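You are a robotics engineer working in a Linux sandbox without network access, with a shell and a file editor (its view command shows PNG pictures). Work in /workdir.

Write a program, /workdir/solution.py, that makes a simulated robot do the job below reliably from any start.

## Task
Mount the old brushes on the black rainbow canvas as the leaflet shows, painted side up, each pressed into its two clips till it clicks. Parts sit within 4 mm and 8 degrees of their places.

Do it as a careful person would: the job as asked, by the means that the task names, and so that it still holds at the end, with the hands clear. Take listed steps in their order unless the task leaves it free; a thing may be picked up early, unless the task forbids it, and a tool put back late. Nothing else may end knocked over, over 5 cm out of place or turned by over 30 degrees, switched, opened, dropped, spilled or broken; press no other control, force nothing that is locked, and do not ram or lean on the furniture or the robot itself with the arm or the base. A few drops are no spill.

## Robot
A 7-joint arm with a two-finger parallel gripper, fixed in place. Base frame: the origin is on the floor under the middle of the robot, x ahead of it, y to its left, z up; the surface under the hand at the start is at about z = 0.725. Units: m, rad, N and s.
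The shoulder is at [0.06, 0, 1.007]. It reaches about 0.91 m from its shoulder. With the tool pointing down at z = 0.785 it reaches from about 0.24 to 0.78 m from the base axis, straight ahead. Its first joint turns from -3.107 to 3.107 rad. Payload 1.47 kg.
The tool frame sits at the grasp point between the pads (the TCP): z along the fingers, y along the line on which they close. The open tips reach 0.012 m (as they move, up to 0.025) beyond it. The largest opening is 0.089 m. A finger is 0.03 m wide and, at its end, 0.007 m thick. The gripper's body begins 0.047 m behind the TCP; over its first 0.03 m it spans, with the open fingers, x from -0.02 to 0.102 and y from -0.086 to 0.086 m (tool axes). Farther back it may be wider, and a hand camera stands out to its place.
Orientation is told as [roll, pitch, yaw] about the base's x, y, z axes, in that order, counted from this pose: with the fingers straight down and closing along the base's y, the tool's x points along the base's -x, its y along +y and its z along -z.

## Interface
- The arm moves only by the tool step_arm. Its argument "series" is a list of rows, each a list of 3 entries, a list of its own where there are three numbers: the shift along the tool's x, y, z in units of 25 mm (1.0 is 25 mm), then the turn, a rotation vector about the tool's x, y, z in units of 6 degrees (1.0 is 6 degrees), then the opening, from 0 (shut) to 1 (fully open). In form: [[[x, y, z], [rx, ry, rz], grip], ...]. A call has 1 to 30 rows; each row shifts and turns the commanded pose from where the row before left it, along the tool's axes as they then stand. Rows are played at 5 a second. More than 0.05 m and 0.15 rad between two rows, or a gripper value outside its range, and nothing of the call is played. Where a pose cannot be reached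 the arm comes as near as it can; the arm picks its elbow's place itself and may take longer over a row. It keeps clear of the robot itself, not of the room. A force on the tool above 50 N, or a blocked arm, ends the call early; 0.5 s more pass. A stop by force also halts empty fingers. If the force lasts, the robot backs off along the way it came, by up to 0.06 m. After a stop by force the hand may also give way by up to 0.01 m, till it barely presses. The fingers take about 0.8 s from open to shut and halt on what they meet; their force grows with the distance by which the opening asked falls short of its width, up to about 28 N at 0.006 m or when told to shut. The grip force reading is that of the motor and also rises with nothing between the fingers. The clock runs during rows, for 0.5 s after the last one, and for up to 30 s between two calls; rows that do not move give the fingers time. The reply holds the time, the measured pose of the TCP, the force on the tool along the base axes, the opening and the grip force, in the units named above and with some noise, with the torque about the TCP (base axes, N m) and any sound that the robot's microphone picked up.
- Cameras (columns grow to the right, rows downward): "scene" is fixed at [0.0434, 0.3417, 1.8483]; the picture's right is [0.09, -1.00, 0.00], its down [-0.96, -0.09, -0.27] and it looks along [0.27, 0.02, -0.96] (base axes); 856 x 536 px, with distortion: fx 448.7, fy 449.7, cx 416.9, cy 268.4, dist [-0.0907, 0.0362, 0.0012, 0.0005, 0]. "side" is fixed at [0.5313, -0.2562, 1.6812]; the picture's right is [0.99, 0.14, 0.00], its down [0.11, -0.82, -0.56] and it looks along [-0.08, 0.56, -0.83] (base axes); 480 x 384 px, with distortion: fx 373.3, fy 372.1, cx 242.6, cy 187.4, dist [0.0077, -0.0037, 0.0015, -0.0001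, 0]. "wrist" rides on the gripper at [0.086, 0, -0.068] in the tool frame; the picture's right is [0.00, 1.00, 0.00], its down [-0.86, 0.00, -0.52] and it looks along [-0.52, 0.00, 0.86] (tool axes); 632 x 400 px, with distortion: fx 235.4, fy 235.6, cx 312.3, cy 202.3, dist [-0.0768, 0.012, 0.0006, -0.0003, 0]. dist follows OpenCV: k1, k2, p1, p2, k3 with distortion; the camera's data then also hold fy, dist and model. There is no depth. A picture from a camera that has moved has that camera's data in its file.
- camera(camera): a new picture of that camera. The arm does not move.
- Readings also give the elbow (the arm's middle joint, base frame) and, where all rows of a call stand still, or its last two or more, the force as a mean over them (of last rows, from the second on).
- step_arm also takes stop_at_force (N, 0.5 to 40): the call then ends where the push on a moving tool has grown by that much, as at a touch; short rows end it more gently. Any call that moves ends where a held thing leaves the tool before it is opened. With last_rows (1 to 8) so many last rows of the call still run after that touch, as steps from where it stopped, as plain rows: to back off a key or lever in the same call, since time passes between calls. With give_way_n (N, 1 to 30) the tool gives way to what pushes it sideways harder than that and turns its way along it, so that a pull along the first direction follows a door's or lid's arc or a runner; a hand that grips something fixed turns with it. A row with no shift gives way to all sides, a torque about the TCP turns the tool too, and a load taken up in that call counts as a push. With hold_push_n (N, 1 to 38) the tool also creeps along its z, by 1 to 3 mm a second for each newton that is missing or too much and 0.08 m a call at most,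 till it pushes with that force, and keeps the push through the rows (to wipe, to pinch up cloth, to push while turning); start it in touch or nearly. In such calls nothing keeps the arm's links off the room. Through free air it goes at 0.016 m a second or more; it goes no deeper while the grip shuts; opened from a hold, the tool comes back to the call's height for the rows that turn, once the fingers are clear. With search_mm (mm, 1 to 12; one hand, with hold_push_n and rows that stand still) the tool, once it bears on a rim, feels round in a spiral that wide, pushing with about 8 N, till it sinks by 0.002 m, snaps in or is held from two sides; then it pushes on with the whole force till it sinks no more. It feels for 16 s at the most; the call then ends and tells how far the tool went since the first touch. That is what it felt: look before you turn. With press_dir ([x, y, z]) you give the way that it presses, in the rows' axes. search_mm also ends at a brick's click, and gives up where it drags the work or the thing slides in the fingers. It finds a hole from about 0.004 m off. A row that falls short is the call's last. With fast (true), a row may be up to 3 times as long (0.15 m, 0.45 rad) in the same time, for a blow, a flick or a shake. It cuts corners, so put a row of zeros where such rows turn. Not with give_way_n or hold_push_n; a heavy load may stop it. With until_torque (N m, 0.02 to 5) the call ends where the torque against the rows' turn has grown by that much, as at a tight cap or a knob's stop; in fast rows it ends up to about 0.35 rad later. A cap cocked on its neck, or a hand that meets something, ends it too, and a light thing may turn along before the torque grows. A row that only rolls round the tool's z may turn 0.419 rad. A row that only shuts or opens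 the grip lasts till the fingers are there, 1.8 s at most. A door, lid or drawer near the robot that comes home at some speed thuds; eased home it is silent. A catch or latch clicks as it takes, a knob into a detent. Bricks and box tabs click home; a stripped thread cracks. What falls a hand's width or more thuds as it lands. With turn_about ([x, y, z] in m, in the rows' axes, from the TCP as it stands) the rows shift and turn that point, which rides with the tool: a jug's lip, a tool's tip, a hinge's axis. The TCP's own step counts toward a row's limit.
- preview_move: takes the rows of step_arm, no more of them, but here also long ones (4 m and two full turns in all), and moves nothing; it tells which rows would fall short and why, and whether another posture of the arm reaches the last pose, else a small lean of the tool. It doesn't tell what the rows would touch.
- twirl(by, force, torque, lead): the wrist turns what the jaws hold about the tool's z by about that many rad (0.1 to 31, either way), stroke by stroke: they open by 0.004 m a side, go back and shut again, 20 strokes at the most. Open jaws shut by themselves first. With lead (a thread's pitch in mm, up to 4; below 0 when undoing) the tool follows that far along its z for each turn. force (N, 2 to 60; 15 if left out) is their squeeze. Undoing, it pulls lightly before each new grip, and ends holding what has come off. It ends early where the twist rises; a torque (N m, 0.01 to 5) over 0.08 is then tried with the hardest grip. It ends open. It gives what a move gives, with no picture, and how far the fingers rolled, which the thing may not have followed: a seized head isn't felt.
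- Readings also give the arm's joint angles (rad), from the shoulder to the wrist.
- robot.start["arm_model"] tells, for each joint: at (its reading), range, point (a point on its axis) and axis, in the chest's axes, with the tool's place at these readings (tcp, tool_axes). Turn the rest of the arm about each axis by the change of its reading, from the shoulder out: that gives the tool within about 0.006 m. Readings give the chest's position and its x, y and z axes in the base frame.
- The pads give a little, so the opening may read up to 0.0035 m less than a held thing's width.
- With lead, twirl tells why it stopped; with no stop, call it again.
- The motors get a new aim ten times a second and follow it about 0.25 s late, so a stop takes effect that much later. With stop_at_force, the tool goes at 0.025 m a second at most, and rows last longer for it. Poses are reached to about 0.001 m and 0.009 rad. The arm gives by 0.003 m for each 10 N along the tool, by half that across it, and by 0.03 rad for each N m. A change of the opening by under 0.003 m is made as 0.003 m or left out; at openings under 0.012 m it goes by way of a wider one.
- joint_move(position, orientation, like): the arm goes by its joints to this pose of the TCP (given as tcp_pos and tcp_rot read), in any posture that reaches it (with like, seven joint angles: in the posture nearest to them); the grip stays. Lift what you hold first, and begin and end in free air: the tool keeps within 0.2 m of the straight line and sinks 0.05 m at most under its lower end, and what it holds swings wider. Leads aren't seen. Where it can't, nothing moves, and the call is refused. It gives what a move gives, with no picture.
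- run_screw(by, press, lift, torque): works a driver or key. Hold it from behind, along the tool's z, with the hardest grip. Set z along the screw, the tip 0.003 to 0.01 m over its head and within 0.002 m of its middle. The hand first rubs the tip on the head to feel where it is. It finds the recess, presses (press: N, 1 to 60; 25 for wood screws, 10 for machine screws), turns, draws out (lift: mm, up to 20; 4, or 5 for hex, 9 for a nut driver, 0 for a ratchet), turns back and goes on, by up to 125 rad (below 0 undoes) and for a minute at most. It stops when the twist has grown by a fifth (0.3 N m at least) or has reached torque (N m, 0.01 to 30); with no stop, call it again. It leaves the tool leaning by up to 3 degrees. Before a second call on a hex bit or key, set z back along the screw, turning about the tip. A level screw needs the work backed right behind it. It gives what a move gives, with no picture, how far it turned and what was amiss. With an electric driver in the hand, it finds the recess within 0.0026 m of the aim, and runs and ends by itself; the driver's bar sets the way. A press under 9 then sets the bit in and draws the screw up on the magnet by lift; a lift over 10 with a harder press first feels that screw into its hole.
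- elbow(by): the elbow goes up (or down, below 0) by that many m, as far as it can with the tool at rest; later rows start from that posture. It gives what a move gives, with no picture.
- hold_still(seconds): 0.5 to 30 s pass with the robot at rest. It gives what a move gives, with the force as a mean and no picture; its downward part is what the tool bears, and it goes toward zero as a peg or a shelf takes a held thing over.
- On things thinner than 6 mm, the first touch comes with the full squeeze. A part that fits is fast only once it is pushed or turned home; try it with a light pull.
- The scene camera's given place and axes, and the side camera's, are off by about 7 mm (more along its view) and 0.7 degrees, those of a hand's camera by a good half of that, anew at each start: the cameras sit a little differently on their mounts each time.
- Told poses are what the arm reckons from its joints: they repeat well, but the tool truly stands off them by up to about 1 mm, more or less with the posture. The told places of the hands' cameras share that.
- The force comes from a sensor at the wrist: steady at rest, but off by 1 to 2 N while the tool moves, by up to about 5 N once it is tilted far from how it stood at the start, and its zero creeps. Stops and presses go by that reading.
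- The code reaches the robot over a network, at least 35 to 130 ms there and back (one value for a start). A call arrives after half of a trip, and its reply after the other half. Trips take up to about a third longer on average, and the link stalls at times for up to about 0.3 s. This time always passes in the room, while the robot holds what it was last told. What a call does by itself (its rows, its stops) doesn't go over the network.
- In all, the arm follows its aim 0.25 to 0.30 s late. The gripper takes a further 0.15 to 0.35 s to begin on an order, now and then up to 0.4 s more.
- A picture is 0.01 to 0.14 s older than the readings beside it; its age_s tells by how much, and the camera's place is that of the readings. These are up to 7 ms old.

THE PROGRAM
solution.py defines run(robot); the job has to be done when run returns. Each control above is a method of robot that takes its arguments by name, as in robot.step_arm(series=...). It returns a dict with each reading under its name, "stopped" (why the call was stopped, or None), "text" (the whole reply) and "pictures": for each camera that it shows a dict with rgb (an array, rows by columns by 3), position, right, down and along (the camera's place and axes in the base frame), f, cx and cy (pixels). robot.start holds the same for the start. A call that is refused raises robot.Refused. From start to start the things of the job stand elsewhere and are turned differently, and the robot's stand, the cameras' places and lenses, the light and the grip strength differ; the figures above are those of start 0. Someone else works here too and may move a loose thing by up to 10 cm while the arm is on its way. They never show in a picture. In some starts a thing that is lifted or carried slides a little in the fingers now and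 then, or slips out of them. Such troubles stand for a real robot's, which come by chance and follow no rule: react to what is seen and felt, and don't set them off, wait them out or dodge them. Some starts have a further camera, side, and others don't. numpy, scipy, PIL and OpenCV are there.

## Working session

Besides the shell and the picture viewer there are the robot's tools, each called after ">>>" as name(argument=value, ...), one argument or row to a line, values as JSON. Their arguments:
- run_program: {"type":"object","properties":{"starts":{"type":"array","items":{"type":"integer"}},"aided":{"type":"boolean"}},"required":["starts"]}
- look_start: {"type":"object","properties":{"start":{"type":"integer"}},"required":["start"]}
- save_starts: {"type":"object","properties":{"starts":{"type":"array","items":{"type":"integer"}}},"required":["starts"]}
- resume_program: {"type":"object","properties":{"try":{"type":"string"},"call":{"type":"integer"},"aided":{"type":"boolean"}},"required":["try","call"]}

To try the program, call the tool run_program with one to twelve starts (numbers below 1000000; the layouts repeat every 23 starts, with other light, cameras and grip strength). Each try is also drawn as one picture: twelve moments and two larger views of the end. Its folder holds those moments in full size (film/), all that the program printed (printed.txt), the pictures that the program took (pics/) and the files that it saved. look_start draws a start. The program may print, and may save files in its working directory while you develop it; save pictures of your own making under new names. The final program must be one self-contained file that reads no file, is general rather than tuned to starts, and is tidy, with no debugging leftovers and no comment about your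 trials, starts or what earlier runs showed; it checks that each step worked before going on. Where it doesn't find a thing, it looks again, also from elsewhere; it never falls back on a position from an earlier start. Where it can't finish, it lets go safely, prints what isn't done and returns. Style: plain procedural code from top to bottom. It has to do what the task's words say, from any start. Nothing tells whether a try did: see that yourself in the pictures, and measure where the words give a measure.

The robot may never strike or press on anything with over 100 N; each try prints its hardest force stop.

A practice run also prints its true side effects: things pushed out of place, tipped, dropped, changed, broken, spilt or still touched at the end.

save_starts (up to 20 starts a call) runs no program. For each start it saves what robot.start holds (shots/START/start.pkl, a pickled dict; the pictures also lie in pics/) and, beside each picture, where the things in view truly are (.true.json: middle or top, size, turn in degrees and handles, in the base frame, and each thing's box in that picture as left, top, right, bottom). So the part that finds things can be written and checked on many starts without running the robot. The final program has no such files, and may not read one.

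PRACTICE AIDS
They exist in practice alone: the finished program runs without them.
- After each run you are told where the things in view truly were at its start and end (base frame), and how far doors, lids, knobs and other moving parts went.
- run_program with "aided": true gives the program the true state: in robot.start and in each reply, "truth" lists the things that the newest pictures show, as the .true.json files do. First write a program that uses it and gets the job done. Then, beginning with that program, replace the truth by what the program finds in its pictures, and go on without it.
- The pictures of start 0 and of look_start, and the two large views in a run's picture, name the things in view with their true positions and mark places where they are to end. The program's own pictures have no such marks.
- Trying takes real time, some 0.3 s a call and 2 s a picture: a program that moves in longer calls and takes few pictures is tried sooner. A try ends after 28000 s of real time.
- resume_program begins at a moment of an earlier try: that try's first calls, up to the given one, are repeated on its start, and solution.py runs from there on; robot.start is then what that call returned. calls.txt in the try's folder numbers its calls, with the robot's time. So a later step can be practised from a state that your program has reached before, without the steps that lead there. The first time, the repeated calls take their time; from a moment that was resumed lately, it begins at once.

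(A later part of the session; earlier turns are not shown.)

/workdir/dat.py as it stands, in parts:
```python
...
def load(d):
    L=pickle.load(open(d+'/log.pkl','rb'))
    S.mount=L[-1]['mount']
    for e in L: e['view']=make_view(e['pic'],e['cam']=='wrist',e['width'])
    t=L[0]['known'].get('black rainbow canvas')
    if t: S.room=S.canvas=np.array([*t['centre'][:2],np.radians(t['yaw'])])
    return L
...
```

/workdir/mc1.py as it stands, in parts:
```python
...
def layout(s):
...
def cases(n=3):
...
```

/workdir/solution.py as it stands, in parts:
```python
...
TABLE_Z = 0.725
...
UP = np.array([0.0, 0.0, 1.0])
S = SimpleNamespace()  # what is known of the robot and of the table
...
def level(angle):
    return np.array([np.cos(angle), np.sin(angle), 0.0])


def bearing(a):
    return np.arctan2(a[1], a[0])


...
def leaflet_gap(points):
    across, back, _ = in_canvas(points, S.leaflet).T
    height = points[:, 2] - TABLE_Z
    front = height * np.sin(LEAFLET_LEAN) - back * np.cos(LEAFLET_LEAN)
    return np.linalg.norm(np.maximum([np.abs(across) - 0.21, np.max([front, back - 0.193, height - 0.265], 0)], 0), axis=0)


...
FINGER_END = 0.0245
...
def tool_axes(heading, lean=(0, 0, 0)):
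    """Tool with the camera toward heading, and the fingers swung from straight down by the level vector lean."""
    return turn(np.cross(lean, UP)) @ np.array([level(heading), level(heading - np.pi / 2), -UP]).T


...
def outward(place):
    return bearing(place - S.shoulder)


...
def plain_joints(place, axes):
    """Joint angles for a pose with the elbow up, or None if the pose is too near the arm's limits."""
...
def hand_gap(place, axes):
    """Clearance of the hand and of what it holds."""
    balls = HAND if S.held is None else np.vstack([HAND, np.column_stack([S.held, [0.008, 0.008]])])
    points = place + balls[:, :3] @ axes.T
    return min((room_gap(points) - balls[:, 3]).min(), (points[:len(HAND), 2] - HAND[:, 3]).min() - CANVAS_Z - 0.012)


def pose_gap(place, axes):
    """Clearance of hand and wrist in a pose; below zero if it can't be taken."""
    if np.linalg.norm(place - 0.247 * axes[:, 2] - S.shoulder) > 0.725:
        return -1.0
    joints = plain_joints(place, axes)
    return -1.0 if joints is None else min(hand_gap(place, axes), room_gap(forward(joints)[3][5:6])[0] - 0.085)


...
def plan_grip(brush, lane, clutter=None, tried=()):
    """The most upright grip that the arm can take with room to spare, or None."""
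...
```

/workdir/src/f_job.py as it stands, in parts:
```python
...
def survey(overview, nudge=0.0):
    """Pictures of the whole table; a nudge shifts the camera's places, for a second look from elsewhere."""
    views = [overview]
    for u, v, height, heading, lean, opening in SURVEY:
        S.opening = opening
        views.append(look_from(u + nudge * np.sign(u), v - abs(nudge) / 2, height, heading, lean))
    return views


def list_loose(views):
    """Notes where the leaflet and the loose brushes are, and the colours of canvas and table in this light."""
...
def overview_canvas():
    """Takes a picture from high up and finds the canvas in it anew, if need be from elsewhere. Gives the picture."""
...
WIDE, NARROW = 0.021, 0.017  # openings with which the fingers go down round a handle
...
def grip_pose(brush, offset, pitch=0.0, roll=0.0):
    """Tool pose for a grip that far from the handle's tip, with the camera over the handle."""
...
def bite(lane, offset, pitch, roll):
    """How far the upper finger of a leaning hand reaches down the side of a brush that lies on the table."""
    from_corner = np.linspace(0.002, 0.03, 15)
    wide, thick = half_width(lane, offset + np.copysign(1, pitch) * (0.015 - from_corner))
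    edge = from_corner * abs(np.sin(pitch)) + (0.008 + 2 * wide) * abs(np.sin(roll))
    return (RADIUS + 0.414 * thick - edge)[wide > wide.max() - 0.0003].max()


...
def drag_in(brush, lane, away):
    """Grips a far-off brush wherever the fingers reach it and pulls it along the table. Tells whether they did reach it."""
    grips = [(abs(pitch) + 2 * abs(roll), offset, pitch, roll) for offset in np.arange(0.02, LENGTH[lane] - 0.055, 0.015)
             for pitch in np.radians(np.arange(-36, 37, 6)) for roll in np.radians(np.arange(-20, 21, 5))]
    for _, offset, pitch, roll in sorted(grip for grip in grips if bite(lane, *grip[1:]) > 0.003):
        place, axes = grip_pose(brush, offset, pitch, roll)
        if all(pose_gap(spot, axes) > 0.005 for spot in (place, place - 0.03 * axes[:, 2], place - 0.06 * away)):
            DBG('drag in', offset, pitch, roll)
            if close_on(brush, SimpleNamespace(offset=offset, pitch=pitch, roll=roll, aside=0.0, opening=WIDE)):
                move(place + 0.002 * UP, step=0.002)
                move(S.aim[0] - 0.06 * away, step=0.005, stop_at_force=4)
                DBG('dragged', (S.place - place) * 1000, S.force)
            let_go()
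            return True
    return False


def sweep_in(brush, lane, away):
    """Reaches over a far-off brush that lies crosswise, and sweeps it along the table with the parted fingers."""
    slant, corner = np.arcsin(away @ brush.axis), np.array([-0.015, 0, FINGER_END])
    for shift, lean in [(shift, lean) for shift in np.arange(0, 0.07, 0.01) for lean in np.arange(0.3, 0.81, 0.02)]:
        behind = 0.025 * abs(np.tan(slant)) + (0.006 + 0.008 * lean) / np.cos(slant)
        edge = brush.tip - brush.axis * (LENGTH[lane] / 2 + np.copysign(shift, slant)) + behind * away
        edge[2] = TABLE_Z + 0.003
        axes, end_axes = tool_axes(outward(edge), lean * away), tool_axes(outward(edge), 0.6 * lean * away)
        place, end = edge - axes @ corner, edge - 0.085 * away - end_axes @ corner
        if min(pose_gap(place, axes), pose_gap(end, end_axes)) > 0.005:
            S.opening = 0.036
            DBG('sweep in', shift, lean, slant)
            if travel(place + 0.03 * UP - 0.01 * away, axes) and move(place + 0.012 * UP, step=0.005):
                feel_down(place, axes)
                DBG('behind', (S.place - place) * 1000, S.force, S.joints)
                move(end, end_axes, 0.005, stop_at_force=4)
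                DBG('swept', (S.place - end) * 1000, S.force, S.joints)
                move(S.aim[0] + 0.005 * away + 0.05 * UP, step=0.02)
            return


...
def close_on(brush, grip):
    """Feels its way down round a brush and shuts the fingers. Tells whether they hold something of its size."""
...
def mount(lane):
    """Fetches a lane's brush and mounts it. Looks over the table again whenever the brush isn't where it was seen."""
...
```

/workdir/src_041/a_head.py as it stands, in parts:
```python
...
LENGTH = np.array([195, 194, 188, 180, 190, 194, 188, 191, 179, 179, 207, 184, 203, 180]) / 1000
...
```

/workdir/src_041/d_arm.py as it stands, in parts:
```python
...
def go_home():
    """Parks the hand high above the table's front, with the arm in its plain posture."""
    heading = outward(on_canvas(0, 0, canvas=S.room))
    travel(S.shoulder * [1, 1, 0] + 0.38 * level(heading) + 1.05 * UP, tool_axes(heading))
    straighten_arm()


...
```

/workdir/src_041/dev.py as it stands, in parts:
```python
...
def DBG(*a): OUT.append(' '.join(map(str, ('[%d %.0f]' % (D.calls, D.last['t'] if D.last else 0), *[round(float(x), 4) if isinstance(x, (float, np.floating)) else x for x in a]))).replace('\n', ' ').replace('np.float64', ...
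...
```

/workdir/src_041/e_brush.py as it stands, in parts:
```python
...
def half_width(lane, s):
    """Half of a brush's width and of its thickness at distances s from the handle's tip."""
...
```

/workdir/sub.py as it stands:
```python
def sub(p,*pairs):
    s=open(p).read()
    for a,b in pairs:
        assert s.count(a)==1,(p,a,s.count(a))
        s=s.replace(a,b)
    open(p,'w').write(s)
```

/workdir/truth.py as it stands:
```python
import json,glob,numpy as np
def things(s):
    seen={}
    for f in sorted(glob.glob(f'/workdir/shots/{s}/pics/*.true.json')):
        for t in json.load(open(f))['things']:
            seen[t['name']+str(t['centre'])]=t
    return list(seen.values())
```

```bash
cd /workdir && sed -n 262,318p src/f_job.py; cat mc2.py; cat x8.py; cat src/dev.py; cat mkx.sh
```

```text
def look_down(brush, grip):
    """A picture of a brush from above its grip pose, with the camera as near over its tip as there is room."""
    place, axes = grip_pose(brush, grip.offset, grip.pitch, grip.roll)
    ahead = (brush.tip - place) @ axes[:, 0] - CAMERA_AT[0] + 0.004
    S.opening = 0.045
    for forth in (ahead, ahead - 0.015, ahead * 0.5, 0):
        spot = place + axes @ [forth, 0, -0.05]
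        spot[2] = max(spot[2], place[2] + 0.045)
        if pose_gap(spot, axes) > 0.012 and abs(winding(spot, axes) - winding(place, axes)) < 1:
            break
    travel(spot, axes)
    return look()


def suits(lane, flat):
    """Turns how flat a head looks into how well it suits a lane."""
    return flat if HEAD_WIDTH[lane] else -flat


def examine(found, lane, least_match, only_one):
    """Looks at a found brush from its side and from above; its type counts unless it is the only one in question.

    Gives its place and the clutter beside it, or None if it isn't there, or isn't the brush for this lane."""
    spot = side_view_pose(found.fits[lane][0])
    if spot is None:
        return None
    S.opening = 0.0
    travel(*spot)
    TAG('side', lane)
    side = look()
    fits = see_again(side, lane, found.fits[lane][0])
    pose, match = max(fits.values(), key=lambda fit: fit[1])
    DBG('side', match, flatness(fits), found.flatness, PERR(fits[lane][0], lane))
    if match < least_match - 0.1 or paint_colour([side], pose) != lane // 2:
        return None
    found.fits, found.flatness = fits, flatness(fits)
    if suits(lane, found.flatness) < -0.07 and not only_one:
        return None
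    grip = plan_grip(as_brush(fits[lane][0], lane), lane)
    if grip is None:
        draw_in(as_brush(fits[lane][0], lane), lane)
        return None
    TAG('hover', lane)
    views = [side, look_down(as_brush(fits[lane][0], lane), grip)]
    fits = {kind: see_in_depth(views, kind, fit[0]) for kind, fit in fits.items()}
    found.flatness, (pose, match) = flatness(fits), fits[lane]
    DBG('hover', match, found.flatness, PERR(pose, lane), right_way_round(views, lane, pose))
    if right_way_round(views, lane, pose) < -0.1:
        pose, match = see_in_depth(views, lane, pose * [1, 1, 1, 1, -1] + [0, 0, 0, np.pi, 0])
    if match < least_match or is_mounted(pose) or (suits(lane, found.flatness) < 0.012 and not only_one):
        return None
    return as_brush(pose, lane), clutter_beside(views[1], as_brush(pose, lane), lane)


def seek(lane, least_match, twins):
import solution
from mc1 import *
import time
log=[]
solution.close_on=lambda b,g:(log.append(('drag',round(g.offset,3),round(np.degrees(g.pitch)),round(np.degrees(g.roll)))),False)[1]
solution.let_go=lambda:None
solution.travel=lambda p,a,*k:(log.append(('sweep',round(np.linalg.norm(heading_and_lean(a)[1]),2))),False)[1]
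def one(s,lane,b,c):
    log.clear();t=time.time();draw_in(b,lane)
    print(s,lane,in_canvas(c)[:2],'r %.3f'%np.linalg.norm((c-S.shoulder)[:2]),'ang %.0f'%np.degrees(wrap(bearing(b.axis)-outward(c))),log,round(time.time()-t,1),flush=True)
layout(4);c=np.array([0.882,0.221,0.731]);a=level(np.radians(-67));one(4,8,SimpleNamespace(tip=c+a*LENGTH[8]/2,axis=a),c)
for s,lane,b,c in cases():
    if np.linalg.norm((c-S.shoulder)[:2])>0.79 and plan_grip(b,lane) is None: one(s,lane,b,c)


def run(robot):
    restart(robot)
    S.mounted=list(range(8))
    list_loose(survey(overview_canvas()))
    for lane in (9,10,12,13):
        if mount(lane): S.mounted.append(lane)
    global seat
    plain=seat
    for lane,steps in ((11,2),(8,-1)):
        def seat(lane):
            st=inspect(lane); DBG('BEFORE',st)
            DBG('SPOIL',set_right(lane,steps,0.0))
            return plain(lane)
        ok=mount(lane)
        if ok: S.mounted.append(lane)
        DBG('RESULT',lane,ok)
    go_home()


# ---- development only
import pickle, time, traceback
np.set_printoptions(precision=3, suppress=True, linewidth=220)
NAMES = [('flat ' if HEAD_WIDTH[i] else 'pointed ') + COLOURS[i // 2] + ' brush' for i in range(14)]
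D = SimpleNamespace(log=[], tag=('survey', -1), truth={}, last=None, calls=0)
OUT = []
def DBG(*a): OUT.append(' '.join(map(str, ('[%d %.0f]' % (D.calls, D.last['t'] if D.last else 0), *[round(float(x), 4) if isinstance(x, (float, np.floating)) else x for x in a]))).replace('\n', ' ').replace('np.float64', '').replace('namespace', ''))
def TAG(*a): D.tag = a
def TRUE_CANVAS():
    t = D.truth['black rainbow canvas']; return np.array([*t['centre'][:2], np.radians(t['yaw'])])
def PERR(pose, lane):
    t = D.truth.get(NAMES[lane])
    if not t: return ''
    d = pose[:3] - t['centre']; h = level(pose[3])
    return 'err %s z%.4f p%.1f t%d' % ((np.array([d @ h, d @ np.cross(UP, h), d[2]]) * 1000).round(1), pose[2], np.degrees(pose[4]), t['tilt'])
class Rec:
    def __init__(s, robot): s.r = robot; s.start = robot.start; s.Refused = robot.Refused; s.upd(robot.start, 'start')
    def upd(s, r, what):
        for t in r.get('truth') or []:
            old = D.truth.get(t['name']); D.truth[t['name']] = t
            if old and 'rest' not in t['name'] and t['name'] != (NAMES[D.tag[1]] if D.tag[0] in ('shut', 'carry', 'lane') else '') and np.linalg.norm(np.array(old['centre']) - t['centre']) > 0.0045:
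                DBG('MOVED', t['name'], old['centre'], t['centre'], old['yaw'], t['yaw'], D.tag)
    def __getattr__(s, name):
        def f(**kw):
            r = getattr(s.r, name)(**kw); D.calls += 1
            if name == 'camera':
                s.upd(r, name)
                D.log.append(dict(tag=D.tag, cam=kw['camera'], pic=r['pictures'][kw['camera']], truth=r.get('truth'), known=dict(D.truth), width=S.width, place=S.place, axes=S.axes, held=S.held, canvas=getattr(S, 'canvas', None), mount=S.mount, call=D.calls))
                if D.tag[0] in ('carry', 'lane', 'shut') and r.get('truth'):
                    t = D.truth[NAMES[D.tag[1]]]
                    if S.held is not None: DBG('  truth in hand', D.tag[0], ((np.array(t['centre']) - S.place) @ S.axes - S.held.mean(0)) * 1000, t['tilt'])
                    else: DBG('  truth in lane', (in_canvas(np.array(t['centre']), TRUE_CANVAS()) - [LANE_U[D.tag[1]], PEG_V[D.tag[1]] - 0.0053 - LENGTH[D.tag[1]] / 2, SEAT_HEIGHT]) * 1000, t['yaw'] - D.truth['black rainbow canvas']['yaw'], t['tilt'])
            else:
                if 't' in r: D.last = r
                extra = [l for l in r['text'].splitlines() if not l.startswith(('chest', 'elbow:', 'joint a', 't:', 'tcp', 'ft_', 'moment', 'grip', 'stops so', 'joints allow', 'mean force'))]
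                if name != 'step_arm' or extra or r['stopped']: DBG('  >', name, str(r['stopped'])[:70], extra, r.get('joint angles'))
                elif not kw.get('stop_at_force') and len(kw['series']) > 1 and np.linalg.norm(np.array(r['tcp_pos']) - S.aim[0]) > 0.003: DBG('  > OFF', (np.array(r['tcp_pos']) - S.aim[0]) * 1000, r['joint angles'], r['ft_force'])
            return r
        return f
_run = run
def run(robot):
    t0 = time.process_time()
    try: _run(Rec(robot))
    except Exception: print(traceback.format_exc())
    pickle.dump(D.log, open('log.pkl', 'wb'))
    DBG('cpu', time.process_time() - t0, 'pictures', len(D.log))
    open('dbg.txt', 'w').write('\n'.join(OUT) + '\n')
#!/bin/bash
# mkx.sh experiment.py : dev build whose job is the experiment, for resume_program
cd /workdir
python - "$1" <<'P'
import sys,glob,pickle,numpy as np
st=pickle.load(open(sorted(glob.glob('shots/*/start.pkl'))[0],'rb'))
text=''.join(open('src/%s.py'%n).read() for n in 'a_head b_cam c_canvas d_arm e_brush f_job'.split())
model={k:np.array(v).tolist() for k,v in st['arm_model'].items() if k in ("at","point","axis","tcp","tool_axes")}
text+='''
def restart(robot):
    r=robot.hold_still(seconds=0.5)
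    r['arm_model']=%r
    r['pictures']={c:robot.r.camera(camera=c)['pictures'][c] for c in ('scene','wrist')}
    robot.start=r
    begin(robot); find_canvas()
'''%model+open(sys.argv[1]).read()+open('src/dev.py').read()
open('solution.py','w').write(text)
P
python -m py_compile solution.py
```

```bash
cd /workdir && cat mc1.py; cat runs/041_start154/printed.txt | tail -5; sed -n 150,200p runs/041_start154/calls.txt | cut -c1-160; grep -n "def half_width" -A14 src/e_brush.py; grep -n "def room_gap" -B12 -A14 src/c_canvas.py
```

```text
import pickle,sys
from solution import *
from truth import things
rng=np.random.default_rng(1);np.set_printoptions(precision=2,suppress=True,linewidth=200)
NAMES = [('flat ' if HEAD_WIDTH[i] else 'pointed ') + COLOURS[i // 2] + ' brush' for i in range(14)]
def layout(s):
    st=pickle.load(open(f'shots/{s}/start.pkl','rb'))
    S.model = {key: np.array(st["arm_model"][key], float) for key in ("at", "point", "axis", "tcp", "tool_axes")}
    S.model["axis"] /= np.linalg.norm(S.model["axis"], axis=1, keepdims=True)
    S.chest = np.array(st["chest position"], float); S.shoulder = S.chest + S.model["point"][1];S.held=None
    T={t['name']:t for t in things(s)}
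    c=T['black rainbow canvas'];S.canvas=S.room=np.array([*c['centre'][:2],np.radians(c['yaw'])])
    l=T.get('brush picture leaflet')
    S.leaflet=np.append(on_canvas(0,0.18)[:2],S.canvas[2]) if l is None else np.append((np.array(l['centre'])-0.095*level(np.radians(l['yaw']+90)))[:2],np.radians(l['yaw']))
    return T
def cases(n=3):
    for s in range(23):
        T=layout(s)
        for lane,name in enumerate(NAMES):
            if name not in T: continue
            for k in range(n):
                t=T[name];c=np.array(t['centre'])+rng.uniform(0.05,0.1)*level(rng.uniform(0,7));c[2]=0.731
                a=level(np.radians(t['yaw']+90+rng.uniform(-12,12)))
                pts=c+np.outer(np.linspace(-0.09,0.09,7),a);u,v,_=in_canvas(pts).T
                if ((np.abs(u)<0.212)&(np.abs(v)<0.136)).any() or leaflet_gap(pts).min()<0.01 or v.min()<-0.2 or v.max()>0.37 or np.abs(u).max()>0.56: continue
                yield s,lane,SimpleNamespace(tip=c+a*LENGTH[lane]/2,axis=a),c
if __name__=='__main__':
    n=bad=poor=0
    for s,lane,b,c in cases():
        n+=1;g=plan_grip(b,lane)
        if g is None or g.cost>45:
            bad+=g is None;poor+=g is not None
            away=level(bearing(b.axis)+np.pi/2);away*=np.sign(away@(c-S.shoulder));res=[]
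            for d in (0.03,0.06):
                g2=plan_grip(SimpleNamespace(tip=b.tip-d*away,axis=b.axis),lane);res.append(g2 and round(float(g2.cost)))
            print(s,lane,in_canvas(c)[:2],'r %.3f'%np.linalg.norm((c-S.shoulder)[:2]),'ang %.0f'%np.degrees(wrap(bearing(b.axis)-outward(c))),'gap %.2f'%leaflet_gap(c[None])[0],g and (round(float(g.cost)),round(np.degrees(g.pitch)),round(np.degrees(g.roll))),res,flush=True)
    print(n,bad,poor)
Not done: the pointed orange brush is not in its clips.
150 247.8 s step_arm
151 247.9 s camera
152 253.0 s step_arm
153 253.2 s camera
154 255.0 s step_arm
155 255.1 s camera
156 259.0 s step_arm
157 259.1 s camera
158 274.8 s step_arm
159 274.9 s camera
160 282.6 s step_arm
161 283.5 s step_arm
162 283.6 s camera
163 285.3 s step_arm
164 285.4 s camera
165 289.8 s step_arm
166 289.9 s camera
167 293.2 s step_arm
168 293.3 s camera
169 296.4 s step_arm
170 296.5 s camera
171 298.4 s step_arm
172 298.5 s camera
173 303.6 s step_arm
174 303.7 s camera
175 306.4 s step_arm
176 306.5 s camera
177 309.6 s step_arm
178 309.7 s camera
179 325.1 s step_arm
180 328.8 s joint_move
181 332.9 s step_arm
182 333.0 s camera
183 341.5 s step_arm
184 343.2 s step_arm
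185 343.3 s camera
186 345.1 s step_arm
187 345.2 s camera
188 349.4 s step_arm
189 349.5 s camera
190 352.6 s step_arm
191 352.7 s camera
192 356.2 s step_arm
193 356.4 s camera
194 358.4 s step_arm
195 358.5 s camera
196 363.0 s step_arm
197 363.1 s camera
198 365.0 s step_arm
199 365.1 s camera
200 368.1 s step_arm
26:def half_width(lane, s):
27-    """Half of a brush's width and of its thickness at distances s from the handle's tip."""
28-    back = LENGTH[lane] - s
29-    handle = np.minimum(np.interp(s, [0, 0.03, 0.045], [0.0031, 0.0053, RADIUS]),
30-                        np.interp(back, [0.068, 0.08], [0.0046, RADIUS]))
31-    if HEAD_WIDTH[lane]:
32-        head = [np.interp(back, [0.025, 0.068], [end, 0.0046]) for end in (HEAD_WIDTH[lane] / 2, 0.0022)]
33-    else:
34-        head = [np.interp(back, [0, 0.005, 0.015, 0.057, 0.068], [0.0008, 0.003, 0.0055, RADIUS, 0.0046])] * 2
35-    return [np.where(back > 0.068, handle, size) for size in head]
36-
37-
38-def brush_axes(poses):
39-    yaw, pitch = poses[..., 3], poses[..., 4]
40-    return np.stack([np.cos(yaw) * np.cos(pitch), np.sin(yaw) * np.cos(pitch), np.sin(pitch)], -1)
161-        contrast = (total / np.maximum(number, 1)).mean(1)
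162-        best = poses[contrast.argmax()]
163-    return best, contrast.max()
164-
165-
166-def leaflet_gap(points):
167-    across, back, _ = in_canvas(points, S.leaflet).T
168-    height = points[:, 2] - TABLE_Z
169-    front = height * np.sin(LEAFLET_LEAN) - back * np.cos(LEAFLET_LEAN)
170-    return np.linalg.norm(np.maximum([np.abs(across) - 0.21, np.max([front, back - 0.193, height - 0.265], 0)], 0), axis=0)
171-
172-
173:def room_gap(points):
174-    """Distance of points from the leaflet, and from the wall, sill and shelf round the table."""
175-    u, v, height = in_canvas(points, S.room).T
176-    return np.min([leaflet_gap(points), 0.4 - v, np.maximum(0.31 - v, 0.262 - height), np.maximum(u + 0.61, -0.08 - v)], 0)
177-
178-
```

```bash
cd /workdir && cat > reach2.py <<'E'
from mc1 import *
import solution
layout(154%23)
print(S.shoulder, S.model['point'], S.model['tcp'])
st=pickle.load(open('shots/16/start.pkl','rb'));print(st['arm_model']['range'])
away=level(outward(np.array([0.918,0.155,0])))
corner=np.array([-0.015,0,FINGER_END])
for lean in np.arange(0.3,1.25,0.1):
    for flip in (0,):
        axes=tool_axes(bearing(away),lean*away);best=None
        for r in np.arange(0.7,0.98,0.002):
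            edge=S.shoulder*[1,1,0]+r*away+(TABLE_Z+0.003)*UP
            p=edge-axes@corner
            if pose_gap(p,axes)>0.005: best=(r,plain_joints(p,axes),np.linalg.norm(p-0.247*axes[:,2]-S.shoulder),pose_gap(p,axes))
        print(round(lean,2),best)
E
python reach2.py
```

```text
[0.06 0.   1.01] [[ 0.06  0.    0.  ]
 [ 0.06  0.    0.  ]
 [ 0.01 -0.06  0.28]
 [ 0.04 -0.02  0.3 ]
 [ 0.25  0.26  0.29]
 [ 0.25  0.26  0.29]
 [ 0.3   0.32  0.19]] [0.3  0.32 0.04]
[[-3.05433, 3.05433], [-2.02458, 2.05949], [-3.05433, 3.05433], [-0.05236, 3.15905], [-3.05433, 3.05433], [-1.65806, 3.10669], [-3.05433, 3.05433]]
0.3 (np.float64(0.782), array([ 0.18,  1.33,  0.  ,  0.63, -0.  ,  0.88,  0.  ]), np.float64(0.7162553566084311), np.float64(0.033158736431033745))
0.4 (np.float64(0.804), array([ 0.18,  1.35,  0.  ,  0.64, -0.  ,  0.76,  0.  ]), np.float64(0.7124598792706858), np.float64(0.03167092912787352))
0.5 (np.float64(0.8240000000000001), array([ 0.18,  1.37,  0.  ,  0.64, -0.  ,  0.63,  0.  ]), np.float64(0.7077903271549264), np.float64(0.0293471095587995))
0.6 (np.float64(0.8420000000000001), array([ 0.18,  1.41,  0.  ,  0.63, -0.  ,  0.5 ,  0.  ]), np.float64(0.7026102002096111), np.float64(0.02621049656079334))
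0.7 (np.float64(0.8560000000000001), array([ 0.18,  1.43,  0.  ,  0.64, -0.  ,  0.36,  0.  ]), np.float64(0.6953000340101405), np.float64(0.022292430134104656))
0.8 (np.float64(0.8680000000000001), array([ 0.18,  1.48,  0.  ,  0.63, -0.  ,  0.23,  0.  ]), np.float64(0.688235640562204), np.float64(0.017632058303328268))
0.9 None
1.0 None
1.1 None
1.2 None
```

```bash
cd /workdir && time python mc2.py 2>&1 | tail -60
```

```text
4 8 [0.33 0.31] r 0.851 ang -82 [('sweep', np.float64(0.8))] 0.1
0 10 [0.31 0.26] r 0.825 ang 92 [('sweep', np.float64(0.58))] 0.0
1 4 [0.44 0.24] r 0.801 ang 1 [('drag', np.float64(0.125), 12, 0)] 0.0
4 8 [0.43 0.31] r 0.902 ang -67 [] 0.1
8 4 [0.38 0.34] r 0.871 ang -49 [] 0.4
9 4 [0.41 0.33] r 0.882 ang -65 [] 0.4
11 8 [0.37 0.26] r 0.827 ang -88 [('sweep', np.float64(0.58))] 0.0
11 8 [0.44 0.24] r 0.837 ang -72 [('sweep', np.float64(0.7))] 0.0
11 8 [0.44 0.23] r 0.826 ang -86 [('sweep', np.float64(0.58))] 0.0
13 4 [0.38 0.24] r 0.847 ang -83 [('sweep', np.float64(0.76))] 0.1
13 5 [-0.41  0.26] r 0.891 ang -124 [] 0.3
13 5 [-0.33  0.28] r 0.877 ang -128 [] 0.4
16 4 [0.4  0.25] r 0.852 ang -62 [('sweep', np.float64(0.78))] 0.3
16 10 [0.35 0.27] r 0.830 ang 110 [('sweep', np.float64(0.66))] 0.0
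18 12 [-0.47  0.23] r 0.854 ang 112 [('sweep', np.float64(0.8))] 0.2
19 5 [-0.39  0.23] r 0.817 ang 17 [('drag', np.float64(0.125), 18, 0)] 0.0
19 5 [-0.39  0.29] r 0.868 ang 7 [('drag', np.float64(0.125), 30, 0)] 0.1
19 5 [-0.37  0.29] r 0.855 ang 20 [('drag', np.float64(0.125), 30, 0)] 0.1
19 11 [0.33 0.29] r 0.825 ang -63 [('sweep', np.float64(0.66))] 0.1
real	0m19.971s
user	0m19.757s
sys	0m0.084s
```

```bash
cd /workdir && cat sub.py && python - <<'E'
from sub import sub
sub('src/f_job.py',
('''    grips = [(abs(pitch) + 2 * abs(roll), offset, pitch, roll) for offset in np.arange(0.02, LENGTH[lane] - 0.055, 0.015)
             for pitch in np.radians(np.arange(-36, 37, 6)) for roll in np.radians(np.arange(-20, 21, 5))]
    for _, offset, pitch, roll in sorted(grip for grip in grips if bite(lane, *grip[1:]) > 0.003):
        place, axes = grip_pose(brush, offset, pitch, roll)
        if all(pose_gap(spot, axes) > 0.005 for spot in (place, place - 0.03 * axes[:, 2], place - 0.06 * away)):
            DBG('drag in', offset, pitch, roll)
            if close_on(brush, SimpleNamespace(offset=offset, pitch=pitch, roll=roll, aside=0.0, opening=WIDE)):
''','''    # The hand can lean farthest with its camera on the far side, so the brush's far end counts as its tip.
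    facing, half = np.copysign(1, brush.axis @ away), LENGTH[lane] / 2
    bar = SimpleNamespace(tip=brush.tip + (facing - 1) * half * brush.axis, axis=facing * brush.axis)
    grips = [(pitch + 2 * abs(roll) + 2 * abs(offset - half), offset, pitch, roll)
             for offset in np.arange(0.02, LENGTH[lane] - 0.03, 0.01)
             for pitch in np.radians(np.arange(0, 43, 6)) for roll in np.radians(np.arange(-20, 21, 5))]
    for _, offset, pitch, roll in sorted(grips):
        grip = SimpleNamespace(offset=half + facing * (offset - half), pitch=pitch, roll=roll, aside=0.0,
                               opening=max(WIDE, 2 * half_width(lane, offset + 0.015)[0] + 0.009))
        place, axes = grip_pose(bar, grip.offset, pitch, roll)
        way = (place, place - 0.03 * axes[:, 2], place - 0.06 * away)
        if bite(lane, offset, facing * pitch, roll) > 0.003 and all(pose_gap(spot, axes) > 0.005 for spot in way):
            DBG('drag in', offset, pitch, roll, facing)
            if close_on(bar, grip):
'''),
('''    """Reaches over a far-off brush that lies crosswise, and sweeps it along the table with the parted fingers."""
    slant, corner = np.arcsin(away @ brush.axis), np.array([-0.015, 0, FINGER_END])
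    for shift, lean in [(shift, lean) for shift in np.arange(0, 0.07, 0.01) for lean in np.arange(0.3, 0.81, 0.02)]:
        behind = 0.025 * abs(np.tan(slant)) + (0.006 + 0.008 * lean) / np.cos(slant)
        edge = brush.tip - brush.axis * (LENGTH[lane] / 2 + np.copysign(shift, slant)) + behind * away
''','''    """Reaches over a far-off brush that lies crosswise, and sweeps it along the table.

    Parted fingers take it by its middle. If that is too far off, the shut ones swing its nearer end toward the robot."""
    slant, corner = np.arcsin(away @ brush.axis), np.array([-0.015, 0, FINGER_END])
    for shift, lean in [(shift, lean) for shift in np.arange(0, 0.081, 0.01) for lean in np.arange(0.3, 0.81, 0.02)]:
        opening, offset = 0.036 if shift < 0.035 else 0.0, LENGTH[lane] / 2 + np.copysign(shift, slant)
        wide = half_width(lane, offset)[0]
        behind = (opening / 2 + 0.007) * abs(np.tan(slant)) + (wide + 0.008 * lean) / np.cos(slant)
        edge = brush.tip - brush.axis * offset + behind * away
'''),
('''            S.opening = 0.036
''','''            S.opening = opening
'''))
E
python clean.py; sed -i "s/solution.travel=lambda p,a,\*k:(log.append(('sweep',/solution.travel=lambda p,a,*k:(log.append(('sweep',S.opening,/" mc2.py; sed -i "s/^for s,lane,b,c in cases():/layout(16);c=np.array([0.918,0.155,0.731]);a=level(outward(c)+np.radians(59));one(16,5,SimpleNamespace(tip=c+a*LENGTH[4]\/2,axis=a),c)\nfor s,lane,b,c in cases():/" mc2.py; python mc2.py | sed 's/np.float64//g'
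```

```text
def sub(p,*pairs):
    s=open(p).read()
    for a,b in pairs:
        assert s.count(a)==1,(p,a,s.count(a))
        s=s.replace(a,b)
    open(p,'w').write(s)
undefined set()
S set only set() S never set set()
1505 lines; longest 125 over 130: 0
4 8 [0.33 0.31] r 0.851 ang -82 [('sweep', 0.036, (0.8))] 0.1
16 5 [0.42 0.27] r 0.872 ang 59 [('sweep', 0.0, (0.78))] 0.4
0 10 [0.31 0.26] r 0.825 ang 92 [('sweep', 0.036, (0.58))] 0.0
1 4 [0.44 0.24] r 0.801 ang 1 [('drag', (0.15), 6, 0)] 0.0
4 8 [0.43 0.31] r 0.902 ang -67 [] 0.2
8 4 [0.38 0.34] r 0.871 ang -49 [] 0.6
9 4 [0.41 0.33] r 0.882 ang -65 [] 0.5
11 8 [0.37 0.26] r 0.827 ang -88 [('sweep', 0.036, (0.58))] 0.0
11 8 [0.44 0.24] r 0.837 ang -72 [('sweep', 0.036, (0.7))] 0.0
11 8 [0.44 0.23] r 0.826 ang -86 [('sweep', 0.036, (0.58))] 0.0
13 4 [0.38 0.24] r 0.847 ang -83 [('sweep', 0.036, (0.76))] 0.0
13 5 [-0.41  0.26] r 0.891 ang -124 [('sweep', 0.0, (0.8))] 0.5
13 5 [-0.33  0.28] r 0.877 ang -128 [] 0.5
16 4 [0.4  0.25] r 0.852 ang -62 [('sweep', 0.036, (0.76))] 0.4
16 10 [0.35 0.27] r 0.830 ang 110 [('sweep', 0.036, (0.66))] 0.0
18 12 [-0.47  0.23] r 0.854 ang 112 [('sweep', 0.036, (0.8))] 0.2
19 5 [-0.39  0.23] r 0.817 ang 17 [('drag', (0.15), 12, 0)] 0.0
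19 5 [-0.39  0.29] r 0.868 ang 7 [('drag', (0.15), 24, 0)] 0.0
19 5 [-0.37  0.29] r 0.855 ang 20 [('drag', (0.15), 24, 0)] 0.0
19 11 [0.33 0.29] r 0.825 ang -63 [('sweep', 0.036, (0.66))] 0.2
```

```bash
cd /workdir && cat > mc4.py <<'E'
import solution
from mc1 import *
for s,lane,b,c in cases():
    r=np.linalg.norm((c-S.shoulder)[:2])
    if r>0.869 and plan_grip(b,lane) is None:
        away=level(outward(c));slant=np.arcsin(away@b.axis)
        print(s,lane,round(r,3),np.degrees(slant).round(),'leaflet',leaflet_gap(c[None]),'shoulder',S.shoulder)
        for shift in (0.05,0.08):
            offset=LENGTH[lane]/2+np.copysign(shift,slant)
            for lean in (0.6,0.7,0.76,0.8):
                behind=0.007*abs(np.tan(slant))+(half_width(lane,offset)[0]+0.008*lean)/np.cos(slant)
                edge=b.tip-b.axis*offset+behind*away;edge[2]=TABLE_Z+0.003
                axes=tool_axes(outward(edge),lean*away);p=edge-axes@np.array([-0.015,0,FINGER_END])
                print('   ',shift,lean,round(np.linalg.norm((edge-S.shoulder)[:2]),3),round(pose_gap(p,axes),3),round(hand_gap(p,axes),3),plain_joints(p,axes))
E
python mc4.py
```

```text
4 8 0.902 23.0 leaflet [0.26] shoulder [ 0.06 -0.    1.01]
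    0.05 0.6 0.9 -1.0 0.002 None
    0.05 0.7 0.901 -1.0 0.012 None
    0.05 0.76 0.901 -1.0 0.018 None
    0.05 0.8 0.902 -1.0 0.016 None
    0.08 0.6 0.892 -1.0 -0.006 None
    0.08 0.7 0.892 -1.0 0.004 None
    0.08 0.76 0.893 -1.0 0.01 None
    0.08 0.8 0.893 -1.0 0.014 None
8 4 0.871 41.0 leaflet [0.17] shoulder [ 0.06 -0.    1.01]
    0.05 0.6 0.86 -1.0 -0.017 None
    0.05 0.7 0.861 -1.0 -0.007 None
    0.05 0.76 0.861 -0.001 -0.001 [ 0.28  1.43  0.    0.69 -0.12  0.27  0.1 ]
    0.05 0.8 0.862 -1.0 0.003 None
    0.08 0.6 0.841 -0.013 -0.013 [ 0.32  1.39  0.    0.65 -0.09  0.5   0.08]
    0.08 0.7 0.842 -0.008 -0.008 [ 0.31  1.31  0.    0.88 -0.18  0.26  0.16]
    0.08 0.76 0.842 -1.0 -0.012 None
    0.08 0.8 0.843 -1.0 -0.015 None
9 4 0.882 25.0 leaflet [0.2] shoulder [0.06 0.   1.01]
    0.05 0.6 0.877 -1.0 -0.02 None
    0.05 0.7 0.878 -1.0 -0.011 None
    0.05 0.76 0.879 -1.0 -0.005 None
    0.05 0.8 0.879 -1.0 -0.001 None
    0.08 0.6 0.866 -1.0 -0.027 None
    0.08 0.7 0.867 -1.0 -0.018 None
    0.08 0.76 0.867 -1.0 -0.012 None
    0.08 0.8 0.868 -1.0 -0.008 None
13 5 0.891 -34.0 leaflet [0.2] shoulder [0.06 0.   1.01]
    0.05 0.6 0.882 -1.0 0.025 None
    0.05 0.7 0.883 -1.0 0.021 None
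    0.05 0.76 0.883 -1.0 0.018 None
    0.05 0.8 0.884 -1.0 0.016 None
    0.08 0.6 0.865 -1.0 0.024 None
    0.08 0.7 0.866 -1.0 0.02 None
    0.08 0.76 0.866 -1.0 0.017 None
    0.08 0.8 0.867 0.015 0.015 [ 1.23  1.47  0.    0.63  0.23  0.24 -0.19]
13 5 0.877 -38.0 leaflet [0.12] shoulder [0.06 0.   1.01]
    0.05 0.6 0.866 -1.0 -0.009 None
    0.05 0.7 0.867 -1.0 -0.013 None
    0.05 0.76 0.868 -1.0 -0.015 None
    0.05 0.8 0.868 -1.0 -0.016 None
    0.08 0.6 0.847 -1.0 -0.025 None
    0.08 0.7 0.848 -0.025 -0.025 [ 1.14  1.36  0.    0.78  0.16  0.31 -0.14]
    0.08 0.76 0.849 -1.0 -0.025 None
    0.08 0.8 0.849 -1.0 -0.025 None
```

```bash
cd /workdir && cat > x9.py <<'E'


def run(robot):
    restart(robot)
    S.mounted=list(range(4))
    list_loose(survey(overview_canvas()))
    for lane in (4,):
        ok=mount(lane)
        if ok: S.mounted.append(lane)
        DBG('RESULT',lane,ok)
    go_home()
E
./mkx.sh x9.py; cat flt.sh
```

```text
#!/bin/bash
grep -v "  press\|final\|leaflet\|track\|likeness\|  pull\|laid\|heard: snap\|joint_move" $1/dbg.txt | sed -e 's/: the force on the tool changed.*\] \[/ [/' -e 's/\(\.[0-9]\{3\}\)[0-9]*/\1/g' | cut -c1-${2:-130}
```

>>> resume_program(
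  try="041_start154",
  call=157,
  aided=true,
)

```text
start 154: the program ran to its end; ended at 625 s after 188 calls; force stops 0; side effects: none; picture: runs/042_start154/film.png
truly, at the start (base frame, m): black rainbow canvas middle [0.43, 0.249, 0.744], turned -44.0 degrees; flat green brush middle [0.15, 0.473, 0.749], turned 54.0 degrees; pointed green brush middle [0.208, 0.544, 0.749], turned 54.0 degrees; flat yellow brush middle [0.126, 0.433, 0.749], turned 54.0 degrees; pointed yellow brush middle [0.504, -0.081, 0.731], turned 51.0 degrees; pointed orange brush middle [0.835, 0.176, 0.731], turned -135.0 degrees; flat orange brush middle [0.26, 0.621, 0.749], turned 54.0 degrees; flat red brush middle [0.235, 0.582, 0.749], turned 54.0 degrees; pointed red brush middle [0.183, 0.506, 0.749], turned 54.0 degrees; flat pink brush middle [0.721, 0.083, 0.749], turned -133.0 degrees; pointed pink brush middle [0.563, -0.083, 0.749], turned -133.0 degrees; pointed purple brush middle [0.827, 0.122, 0.731], turned 46.0 degrees; flat purple brush middle [0.661, 0.014, 0.749], turned -133.0 degrees; pointed blue brush middle [0.334, 0.708, 0.735], turned -123.0 degrees; flat blue brush middle [0.659, -0.088, 0.743], turned -141.0 degrees; brush picture leaflet middle [0.602, 0.453, 0.858], turned -49.0 degrees
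truly, at the end (base frame, m): black rainbow canvas middle [0.437, 0.247, 0.744], turned -45.0 degrees; flat green brush middle [0.312, 0.371, 0.757], turned -45.0 degrees; pointed green brush middle [0.329, 0.349, 0.757], turned -45.0 degrees; flat yellow brush middle [0.347, 0.329, 0.757], turned -45.0 degrees; pointed yellow brush middle [0.358, 0.302, 0.757], turned -45.0 degrees; pointed orange brush middle [0.382, 0.287, 0.757], turned -45.0 degrees; flat orange brush middle [0.26, 0.621, 0.749], turned 54.0 degrees; flat red brush middle [0.235, 0.582, 0.749], turned 54.0 degrees; pointed red brush middle [0.183, 0.506, 0.749], turned 54.0 degrees; flat pink brush middle [0.721, 0.083, 0.749], turned -133.0 degrees; pointed pink brush middle [0.563, -0.083, 0.749], turned -133.0 degrees; pointed purple brush middle [0.824, 0.118, 0.731], turned 58.0 degrees; flat purple brush middle [0.661, 0.014, 0.749], turned -133.0 degrees; pointed blue brush middle [0.334, 0.708, 0.735], turned -123.0 degrees; flat blue brush middle [0.659, -0.088, 0.743], turned -141.0 degrees; brush picture leaflet middle [0.602, 0.453, 0.858], turned -49.0 degrees
```

```bash
cd /workdir && ./flt.sh runs/042_start154 170
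```

```text
[1 260]   > hold_still None [] [-0.166, -0.15, 0.682, 2.358, 0.122, 0.902, 0.944]
[20 295] canvas [ 0.436  0.249 -0.784] 0.843 [ 0.353  1.177  3.899  7.542 -3.569 -0.079]
[20 295] loose 0:0.56/0.04 0:0.56/0.01 1:0.60/-0.08 1:0.55/0.01 2:0.84/-0.11 2:0.67/0.07 3:0.83/-0.12 3:0.79/0.16 4:0.66/0.09 4:0.48/-0.05 5:0.79/0.25 5:0.78/-0.18 6:0.91
[34 329] loose 2:0.84/-0.10 2:0.68/0.08 3:0.84/-0.12 3:0.81/0.17 3:0.32/0.05 4:0.65/0.09 4:0.50/-0.04 5:0.82/-0.26 5:0.79/0.29 6:0.90/0.34 6:0.79/-0.03
[36 345] side 0.936 -0.071 -0.104 err [-0.1  2.3 -0.7] z0.730 p-0.0 t0
[36 345] sweep in 0.06 0.76 0.527
[39 353] behind [0.331 0.419 0.626] [ 0.3 -0.2  0.3] [ 0.101  1.52   0.44   0.559 -0.817  0.384  0.372]
[40 357] swept [ 0.315 -0.901 -0.39 ] [-0.2 -0.3  0.1] [-0.063  1.196  0.539  1.068 -0.831  0.599  0.422]
[43 364] side 0.726 0.053 0.080 err [805.6  58.8  18.6] z0.749 p-3.0 t0
[45 366] hover 0.561 0.101 err [806.1  15.5  18. ] z0.749 p0.0 t0 0.992
[59 390] loose 2:0.82/-0.12 2:0.69/0.08 3:0.83/-0.11 3:0.81/0.18 3:0.34/-0.05 3:0.34/0.03 4:0.66/0.10 4:0.51/-0.04 5:0.81/-0.25 5:0.79/0.26 6:0.90/0.29 6:0.76/0.40
[62 412]   > OFF [-1.564  1.386 -3.194] [0.377, 0.843, -0.325, 1.541, -0.417, 0.178, 0.89] [0.5, 0.3, 1.1]
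[63 412] side 0.919 -0.112 -0.117 err [2.  1.6 0.1] z0.731 p0.1 t0
[63 412] drag in 0.15 0.523 0.0 1.0
[65 417]   > step_arm stopped in row 10 [0.325, 1.347, -0.14, 0.679, -0.248, 0.7, 0.78]
[65 417] down short 1.914 low 1.183 err [-0.948 -0.034 -1.915] [0.2 0.4 1.2] [ 0.325  1.347 -0.14   0.679 -0.248  0.7    0.78 ]
[67 420] shut 0.011 [-0.5 -0.8  5.1] [ 1.933 -0.436 -0.245]
[69 424] dragged [-58.691 -10.641   1.881] [ 0.3 -0.3  0.6]
[73 433] MOVED pointed orange brush [0.917, 0.156, 0.731] [0.857, 0.147, 0.731] -107.0 -107.0 ('side', 4)
[73 433] side 0.730 0.057 0.078 err [765.3  20.6  17.6] z0.748 p-3.2 t0
[75 435] hover 0.584 0.089 err [763.5 -28.9  18. ] z0.749 p0.0 t0 0.992
[89 461] loose 2:0.68/0.08 2:0.61/-0.10 3:0.84/-0.12 3:0.82/0.17 3:0.33/0.03 3:0.33/-0.01 4:0.65/0.08 4:0.51/-0.04 5:0.78/0.26 5:0.76/-0.21 6:0.90/0.37 6:0.76/0.02
[91 477] side 0.815 -0.141 -0.103 err [ 1.1  1.4 -2. ] z0.729 p0.1 t0
[93 480] hover 0.815 -0.175 err [1.3 0.6 0. ] z0.731 p0.0 t0 0.923
[93 480] grip (offset=(0.141), aside=0, opening=0.017, blocked=(0.0), cost=(33.924), pitch=(0.104), roll=(0.244))
[95 485]   > step_arm stopped in row 10 [-0.026, 1.33, 0.538, 0.686, -0.401, 0.993, 0.569]
[95 485] down short 2.466 low 1.960 err [-0.136 -0.932 -2.466] [0.2 0.1 2.5] [-0.026  1.33   0.538  0.686 -0.401  0.993  0.569]
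[97 487] shut 0.012 [-2.  -0.3  6.6] [ 0.973  0.098 -0.432]
[98 487]   truth in hand shut [-1.297  0.821 -0.282] 6
[98 487] as seen 0.792 0.792 0.0
[101 494]   truth in hand carry [-1.883  0.627 -0.599] 3
[103 497]   > step_arm stopped in row 5 [-0.735, 0.216, 1.34, 2.632, -0.176, 0.389, -0.028]
[104 499]   > step_arm stopped in row 4 [-0.716, 0.209, 1.326, 2.634, -0.183, 0.384, -0.019]
[108 503]   truth in lane [-0.382  1.565  3.   ] 0.0 17
[110 506]   truth in lane [-0.382  1.565  3.   ] 0.0 17
[110 506] inspect 20.0 -1.5 0.940 0.029
[113 513] lane grip 0.0 0 0.0 0.012 [ 0.033 -0.899  1.   ] [-1.457 -0.408  2.217  2.342  0.571  0.627 -0.466]
[118 521] lane grip 0.57 0.0 0.001 0.012 [-0.08  -0.176  0.158] [-1.95  -0.506  2.386  2.164  1.023  1.126 -1.04 ]
[119 523] regrip [0.57  0.    0.001] [0. 0. 0.]
[126 532]   truth in lane [ 0.325 -1.971  0.   ] 0.0 45
[128 535]   truth in lane [ 0.325 -1.971  0.   ] 0.0 45
[128 535] inspect -27.5 1.0 0.972 0.042
[131 541] lane grip 0.0 0.0 -0.001 0.012 [ 0.133 -0.201 -0.4  ] [-1.405 -0.431  2.161  2.339  0.613  0.646 -0.499]
[132 543] regrip [ 0.     0.    -0.001] [0.57 0.   0.  ]
[134 546]   > step_arm stopped in row 3 [-1.958, -0.49, 2.384, 2.164, 1.0, 1.131, -1.035]
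[135 547]   > step_arm stopped in row 3 [-1.958, -0.492, 2.382, 2.166, 1.007, 1.133, -1.037]
[140 555] lane grip 0.0 0.0 -0.0 0.012 [0.049 1.004 0.6  ] [-1.459 -0.412  2.211  2.337  0.576  0.635 -0.476]
[141 557] regrip [ 0.  0. -0.] [0. 0. 0.]
[148 566]   truth in lane [ 0.325 -0.557  1.   ] 0.0 23
[150 569]   truth in lane [ 0.325 -0.557  1.   ] 0.0 23
[150 569] inspect -7.5 0.0 0.948 0.050
[153 575] lane grip 0.0 0 0.0 0.012 [-0.026 -0.008  0.2  ] [-1.452 -0.412  2.204  2.34   0.574  0.632 -0.475]
[158 582] lane grip 0.0 0.0 -0.0 0.012 [ 0.116 -0.008  0.3  ] [-1.44  -0.419  2.192  2.339  0.588  0.635 -0.483]
[159 584] regrip [ 0.  0. -0.] [0.57 0.   0.  ]
[161 587]   > step_arm stopped in row 3 [-1.976, -0.487, 2.402, 2.164, 0.99, 1.124, -1.026]
[162 588]   > step_arm stopped in row 3 [-1.979, -0.49, 2.4, 2.161, 0.991, 1.133, -1.035]
[166 596]   > step_arm stopped in row 10 [-1.478, -0.396, 2.227, 2.342, 0.548, 0.623, -0.456]
[167 597] lane grip 0.0 0.0 -0.0 0.012 [ 0.115  0.416 -0.9  ] [-1.475 -0.394  2.225  2.342  0.548  0.623 -0.454]
[168 599] regrip [ 0.  0. -0.] [0. 0. 0.]
[175 608]   truth in lane [-0.382 -1.264  1.   ] 0.0 1
[177 611]   truth in lane [-0.382 -1.264  1.   ] 0.0 1
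[177 611] inspect 5.0 0.0 0.960 0.031
[184 619] pressed True 21.7 [-0.2  0.4 -0.2]
[184 619] RESULT 4 True
[186 625] cpu 58.628 pictures 47
```

```bash
cd /workdir && python clean.py && grep -n "DBG\|TAG\|truth\|pickle\|open(" solution.py; grep -n "^def drag_in" -A58 solution.py; cp solution.py solution_043.py; rm -rf src_043; cp -r src src_043
```

```text
undefined set()
S set only set() S never set set()
1505 lines; longest 125 over 130: 0
1061:def drag_in(brush, lane, away):
1062-    """Grips a far-off brush wherever the fingers reach it and pulls it along the table. Tells whether they did reach it."""
1063-    # The hand can lean farthest with its camera on the far side, so the brush's far end counts as its tip.
1064-    facing, half = np.copysign(1, brush.axis @ away), LENGTH[lane] / 2
1065-    bar = SimpleNamespace(tip=brush.tip + (facing - 1) * half * brush.axis, axis=facing * brush.axis)
1066-    grips = [(pitch + 2 * abs(roll) + 2 * abs(offset - half), offset, pitch, roll)
1067-             for offset in np.arange(0.02, LENGTH[lane] - 0.03, 0.01)
1068-             for pitch in np.radians(np.arange(0, 43, 6)) for roll in np.radians(np.arange(-20, 21, 5))]
1069-    for _, offset, pitch, roll in sorted(grips):
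1070-        grip = SimpleNamespace(offset=half + facing * (offset - half), pitch=pitch, roll=roll, aside=0.0,
1071-                               opening=max(WIDE, 2 * half_width(lane, offset + 0.015)[0] + 0.009))
1072-        place, axes = grip_pose(bar, grip.offset, pitch, roll)
1073-        way = (place, place - 0.03 * axes[:, 2], place - 0.06 * away)
1074-        if bite(lane, offset, facing * pitch, roll) > 0.003 and all(pose_gap(spot, axes) > 0.005 for spot in way):
1075-            if close_on(bar, grip):
1076-                move(place + 0.002 * UP, step=0.002)
1077-                move(S.aim[0] - 0.06 * away, step=0.005, stop_at_force=4)
1078-            let_go()
1079-            return True
1080-    return False
1081-
1082-
1083-def sweep_in(brush, lane, away):
1084-    """Reaches over a far-off brush that lies crosswise, and sweeps it along the table.
1085-
1086-    Parted fingers take it by its middle. If that is too far off, the shut ones swing its nearer end toward the robot."""
1087-    slant, corner = np.arcsin(away @ brush.axis), np.array([-0.015, 0, FINGER_END])
1088-    for shift, lean in [(shift, lean) for shift in np.arange(0, 0.081, 0.01) for lean in np.arange(0.3, 0.81, 0.02)]:
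1089-        opening, offset = 0.036 if shift < 0.035 else 0.0, LENGTH[lane] / 2 + np.copysign(shift, slant)
1090-        wide = half_width(lane, offset)[0]
1091-        behind = (opening / 2 + 0.007) * abs(np.tan(slant)) + (wide + 0.008 * lean) / np.cos(slant)
1092-        edge = brush.tip - brush.axis * offset + behind * away
1093-        edge[2] = TABLE_Z + 0.003
1094-        axes, end_axes = tool_axes(outward(edge), lean * away), tool_axes(outward(edge), 0.6 * lean * away)
1095-        place, end = edge - axes @ corner, edge - 0.085 * away - end_axes @ corner
1096-        if min(pose_gap(place, axes), pose_gap(end, end_axes)) > 0.005:
1097-            S.opening = opening
1098-            if travel(place + 0.03 * UP - 0.01 * away, axes) and move(place + 0.012 * UP, step=0.005):
1099-                feel_down(place, axes)
1100-                move(end, end_axes, 0.005, stop_at_force=4)
1101-                move(S.aim[0] + 0.005 * away + 0.05 * UP, step=0.02)
1102-            return
1103-
1104-
1105-def draw_in(brush, lane):
1106-    """Brings a brush that lies too far off for a good grip nearer to the robot."""
1107-    middle = brush.tip - brush.axis * LENGTH[lane] / 2
1108-    away = level(outward(middle))
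1109-    if (middle - S.shoulder) @ away > 0.7 and leaflet_gap(middle[None])[0] > 0.06:
1110-        crosswise = abs(away @ brush.axis)
1111-        if (crosswise < 0.4 or not drag_in(brush, lane, away)) and crosswise < 0.8:
1112-            sweep_in(brush, lane, away)
1113-
1114-
1115-def side_view_pose(pose):
1116-    """A tool pose with room for the hand from which the camera sees a whole brush from one side, or None."""
1117-    options, across = [], level(pose[3] + np.pi / 2)
1118-    for spin in (0, 0.6, -0.6, 1.57, -1.57, 2.5, -2.5, 3.14):
1119-        ahead = level(pose[3] + spin)
```

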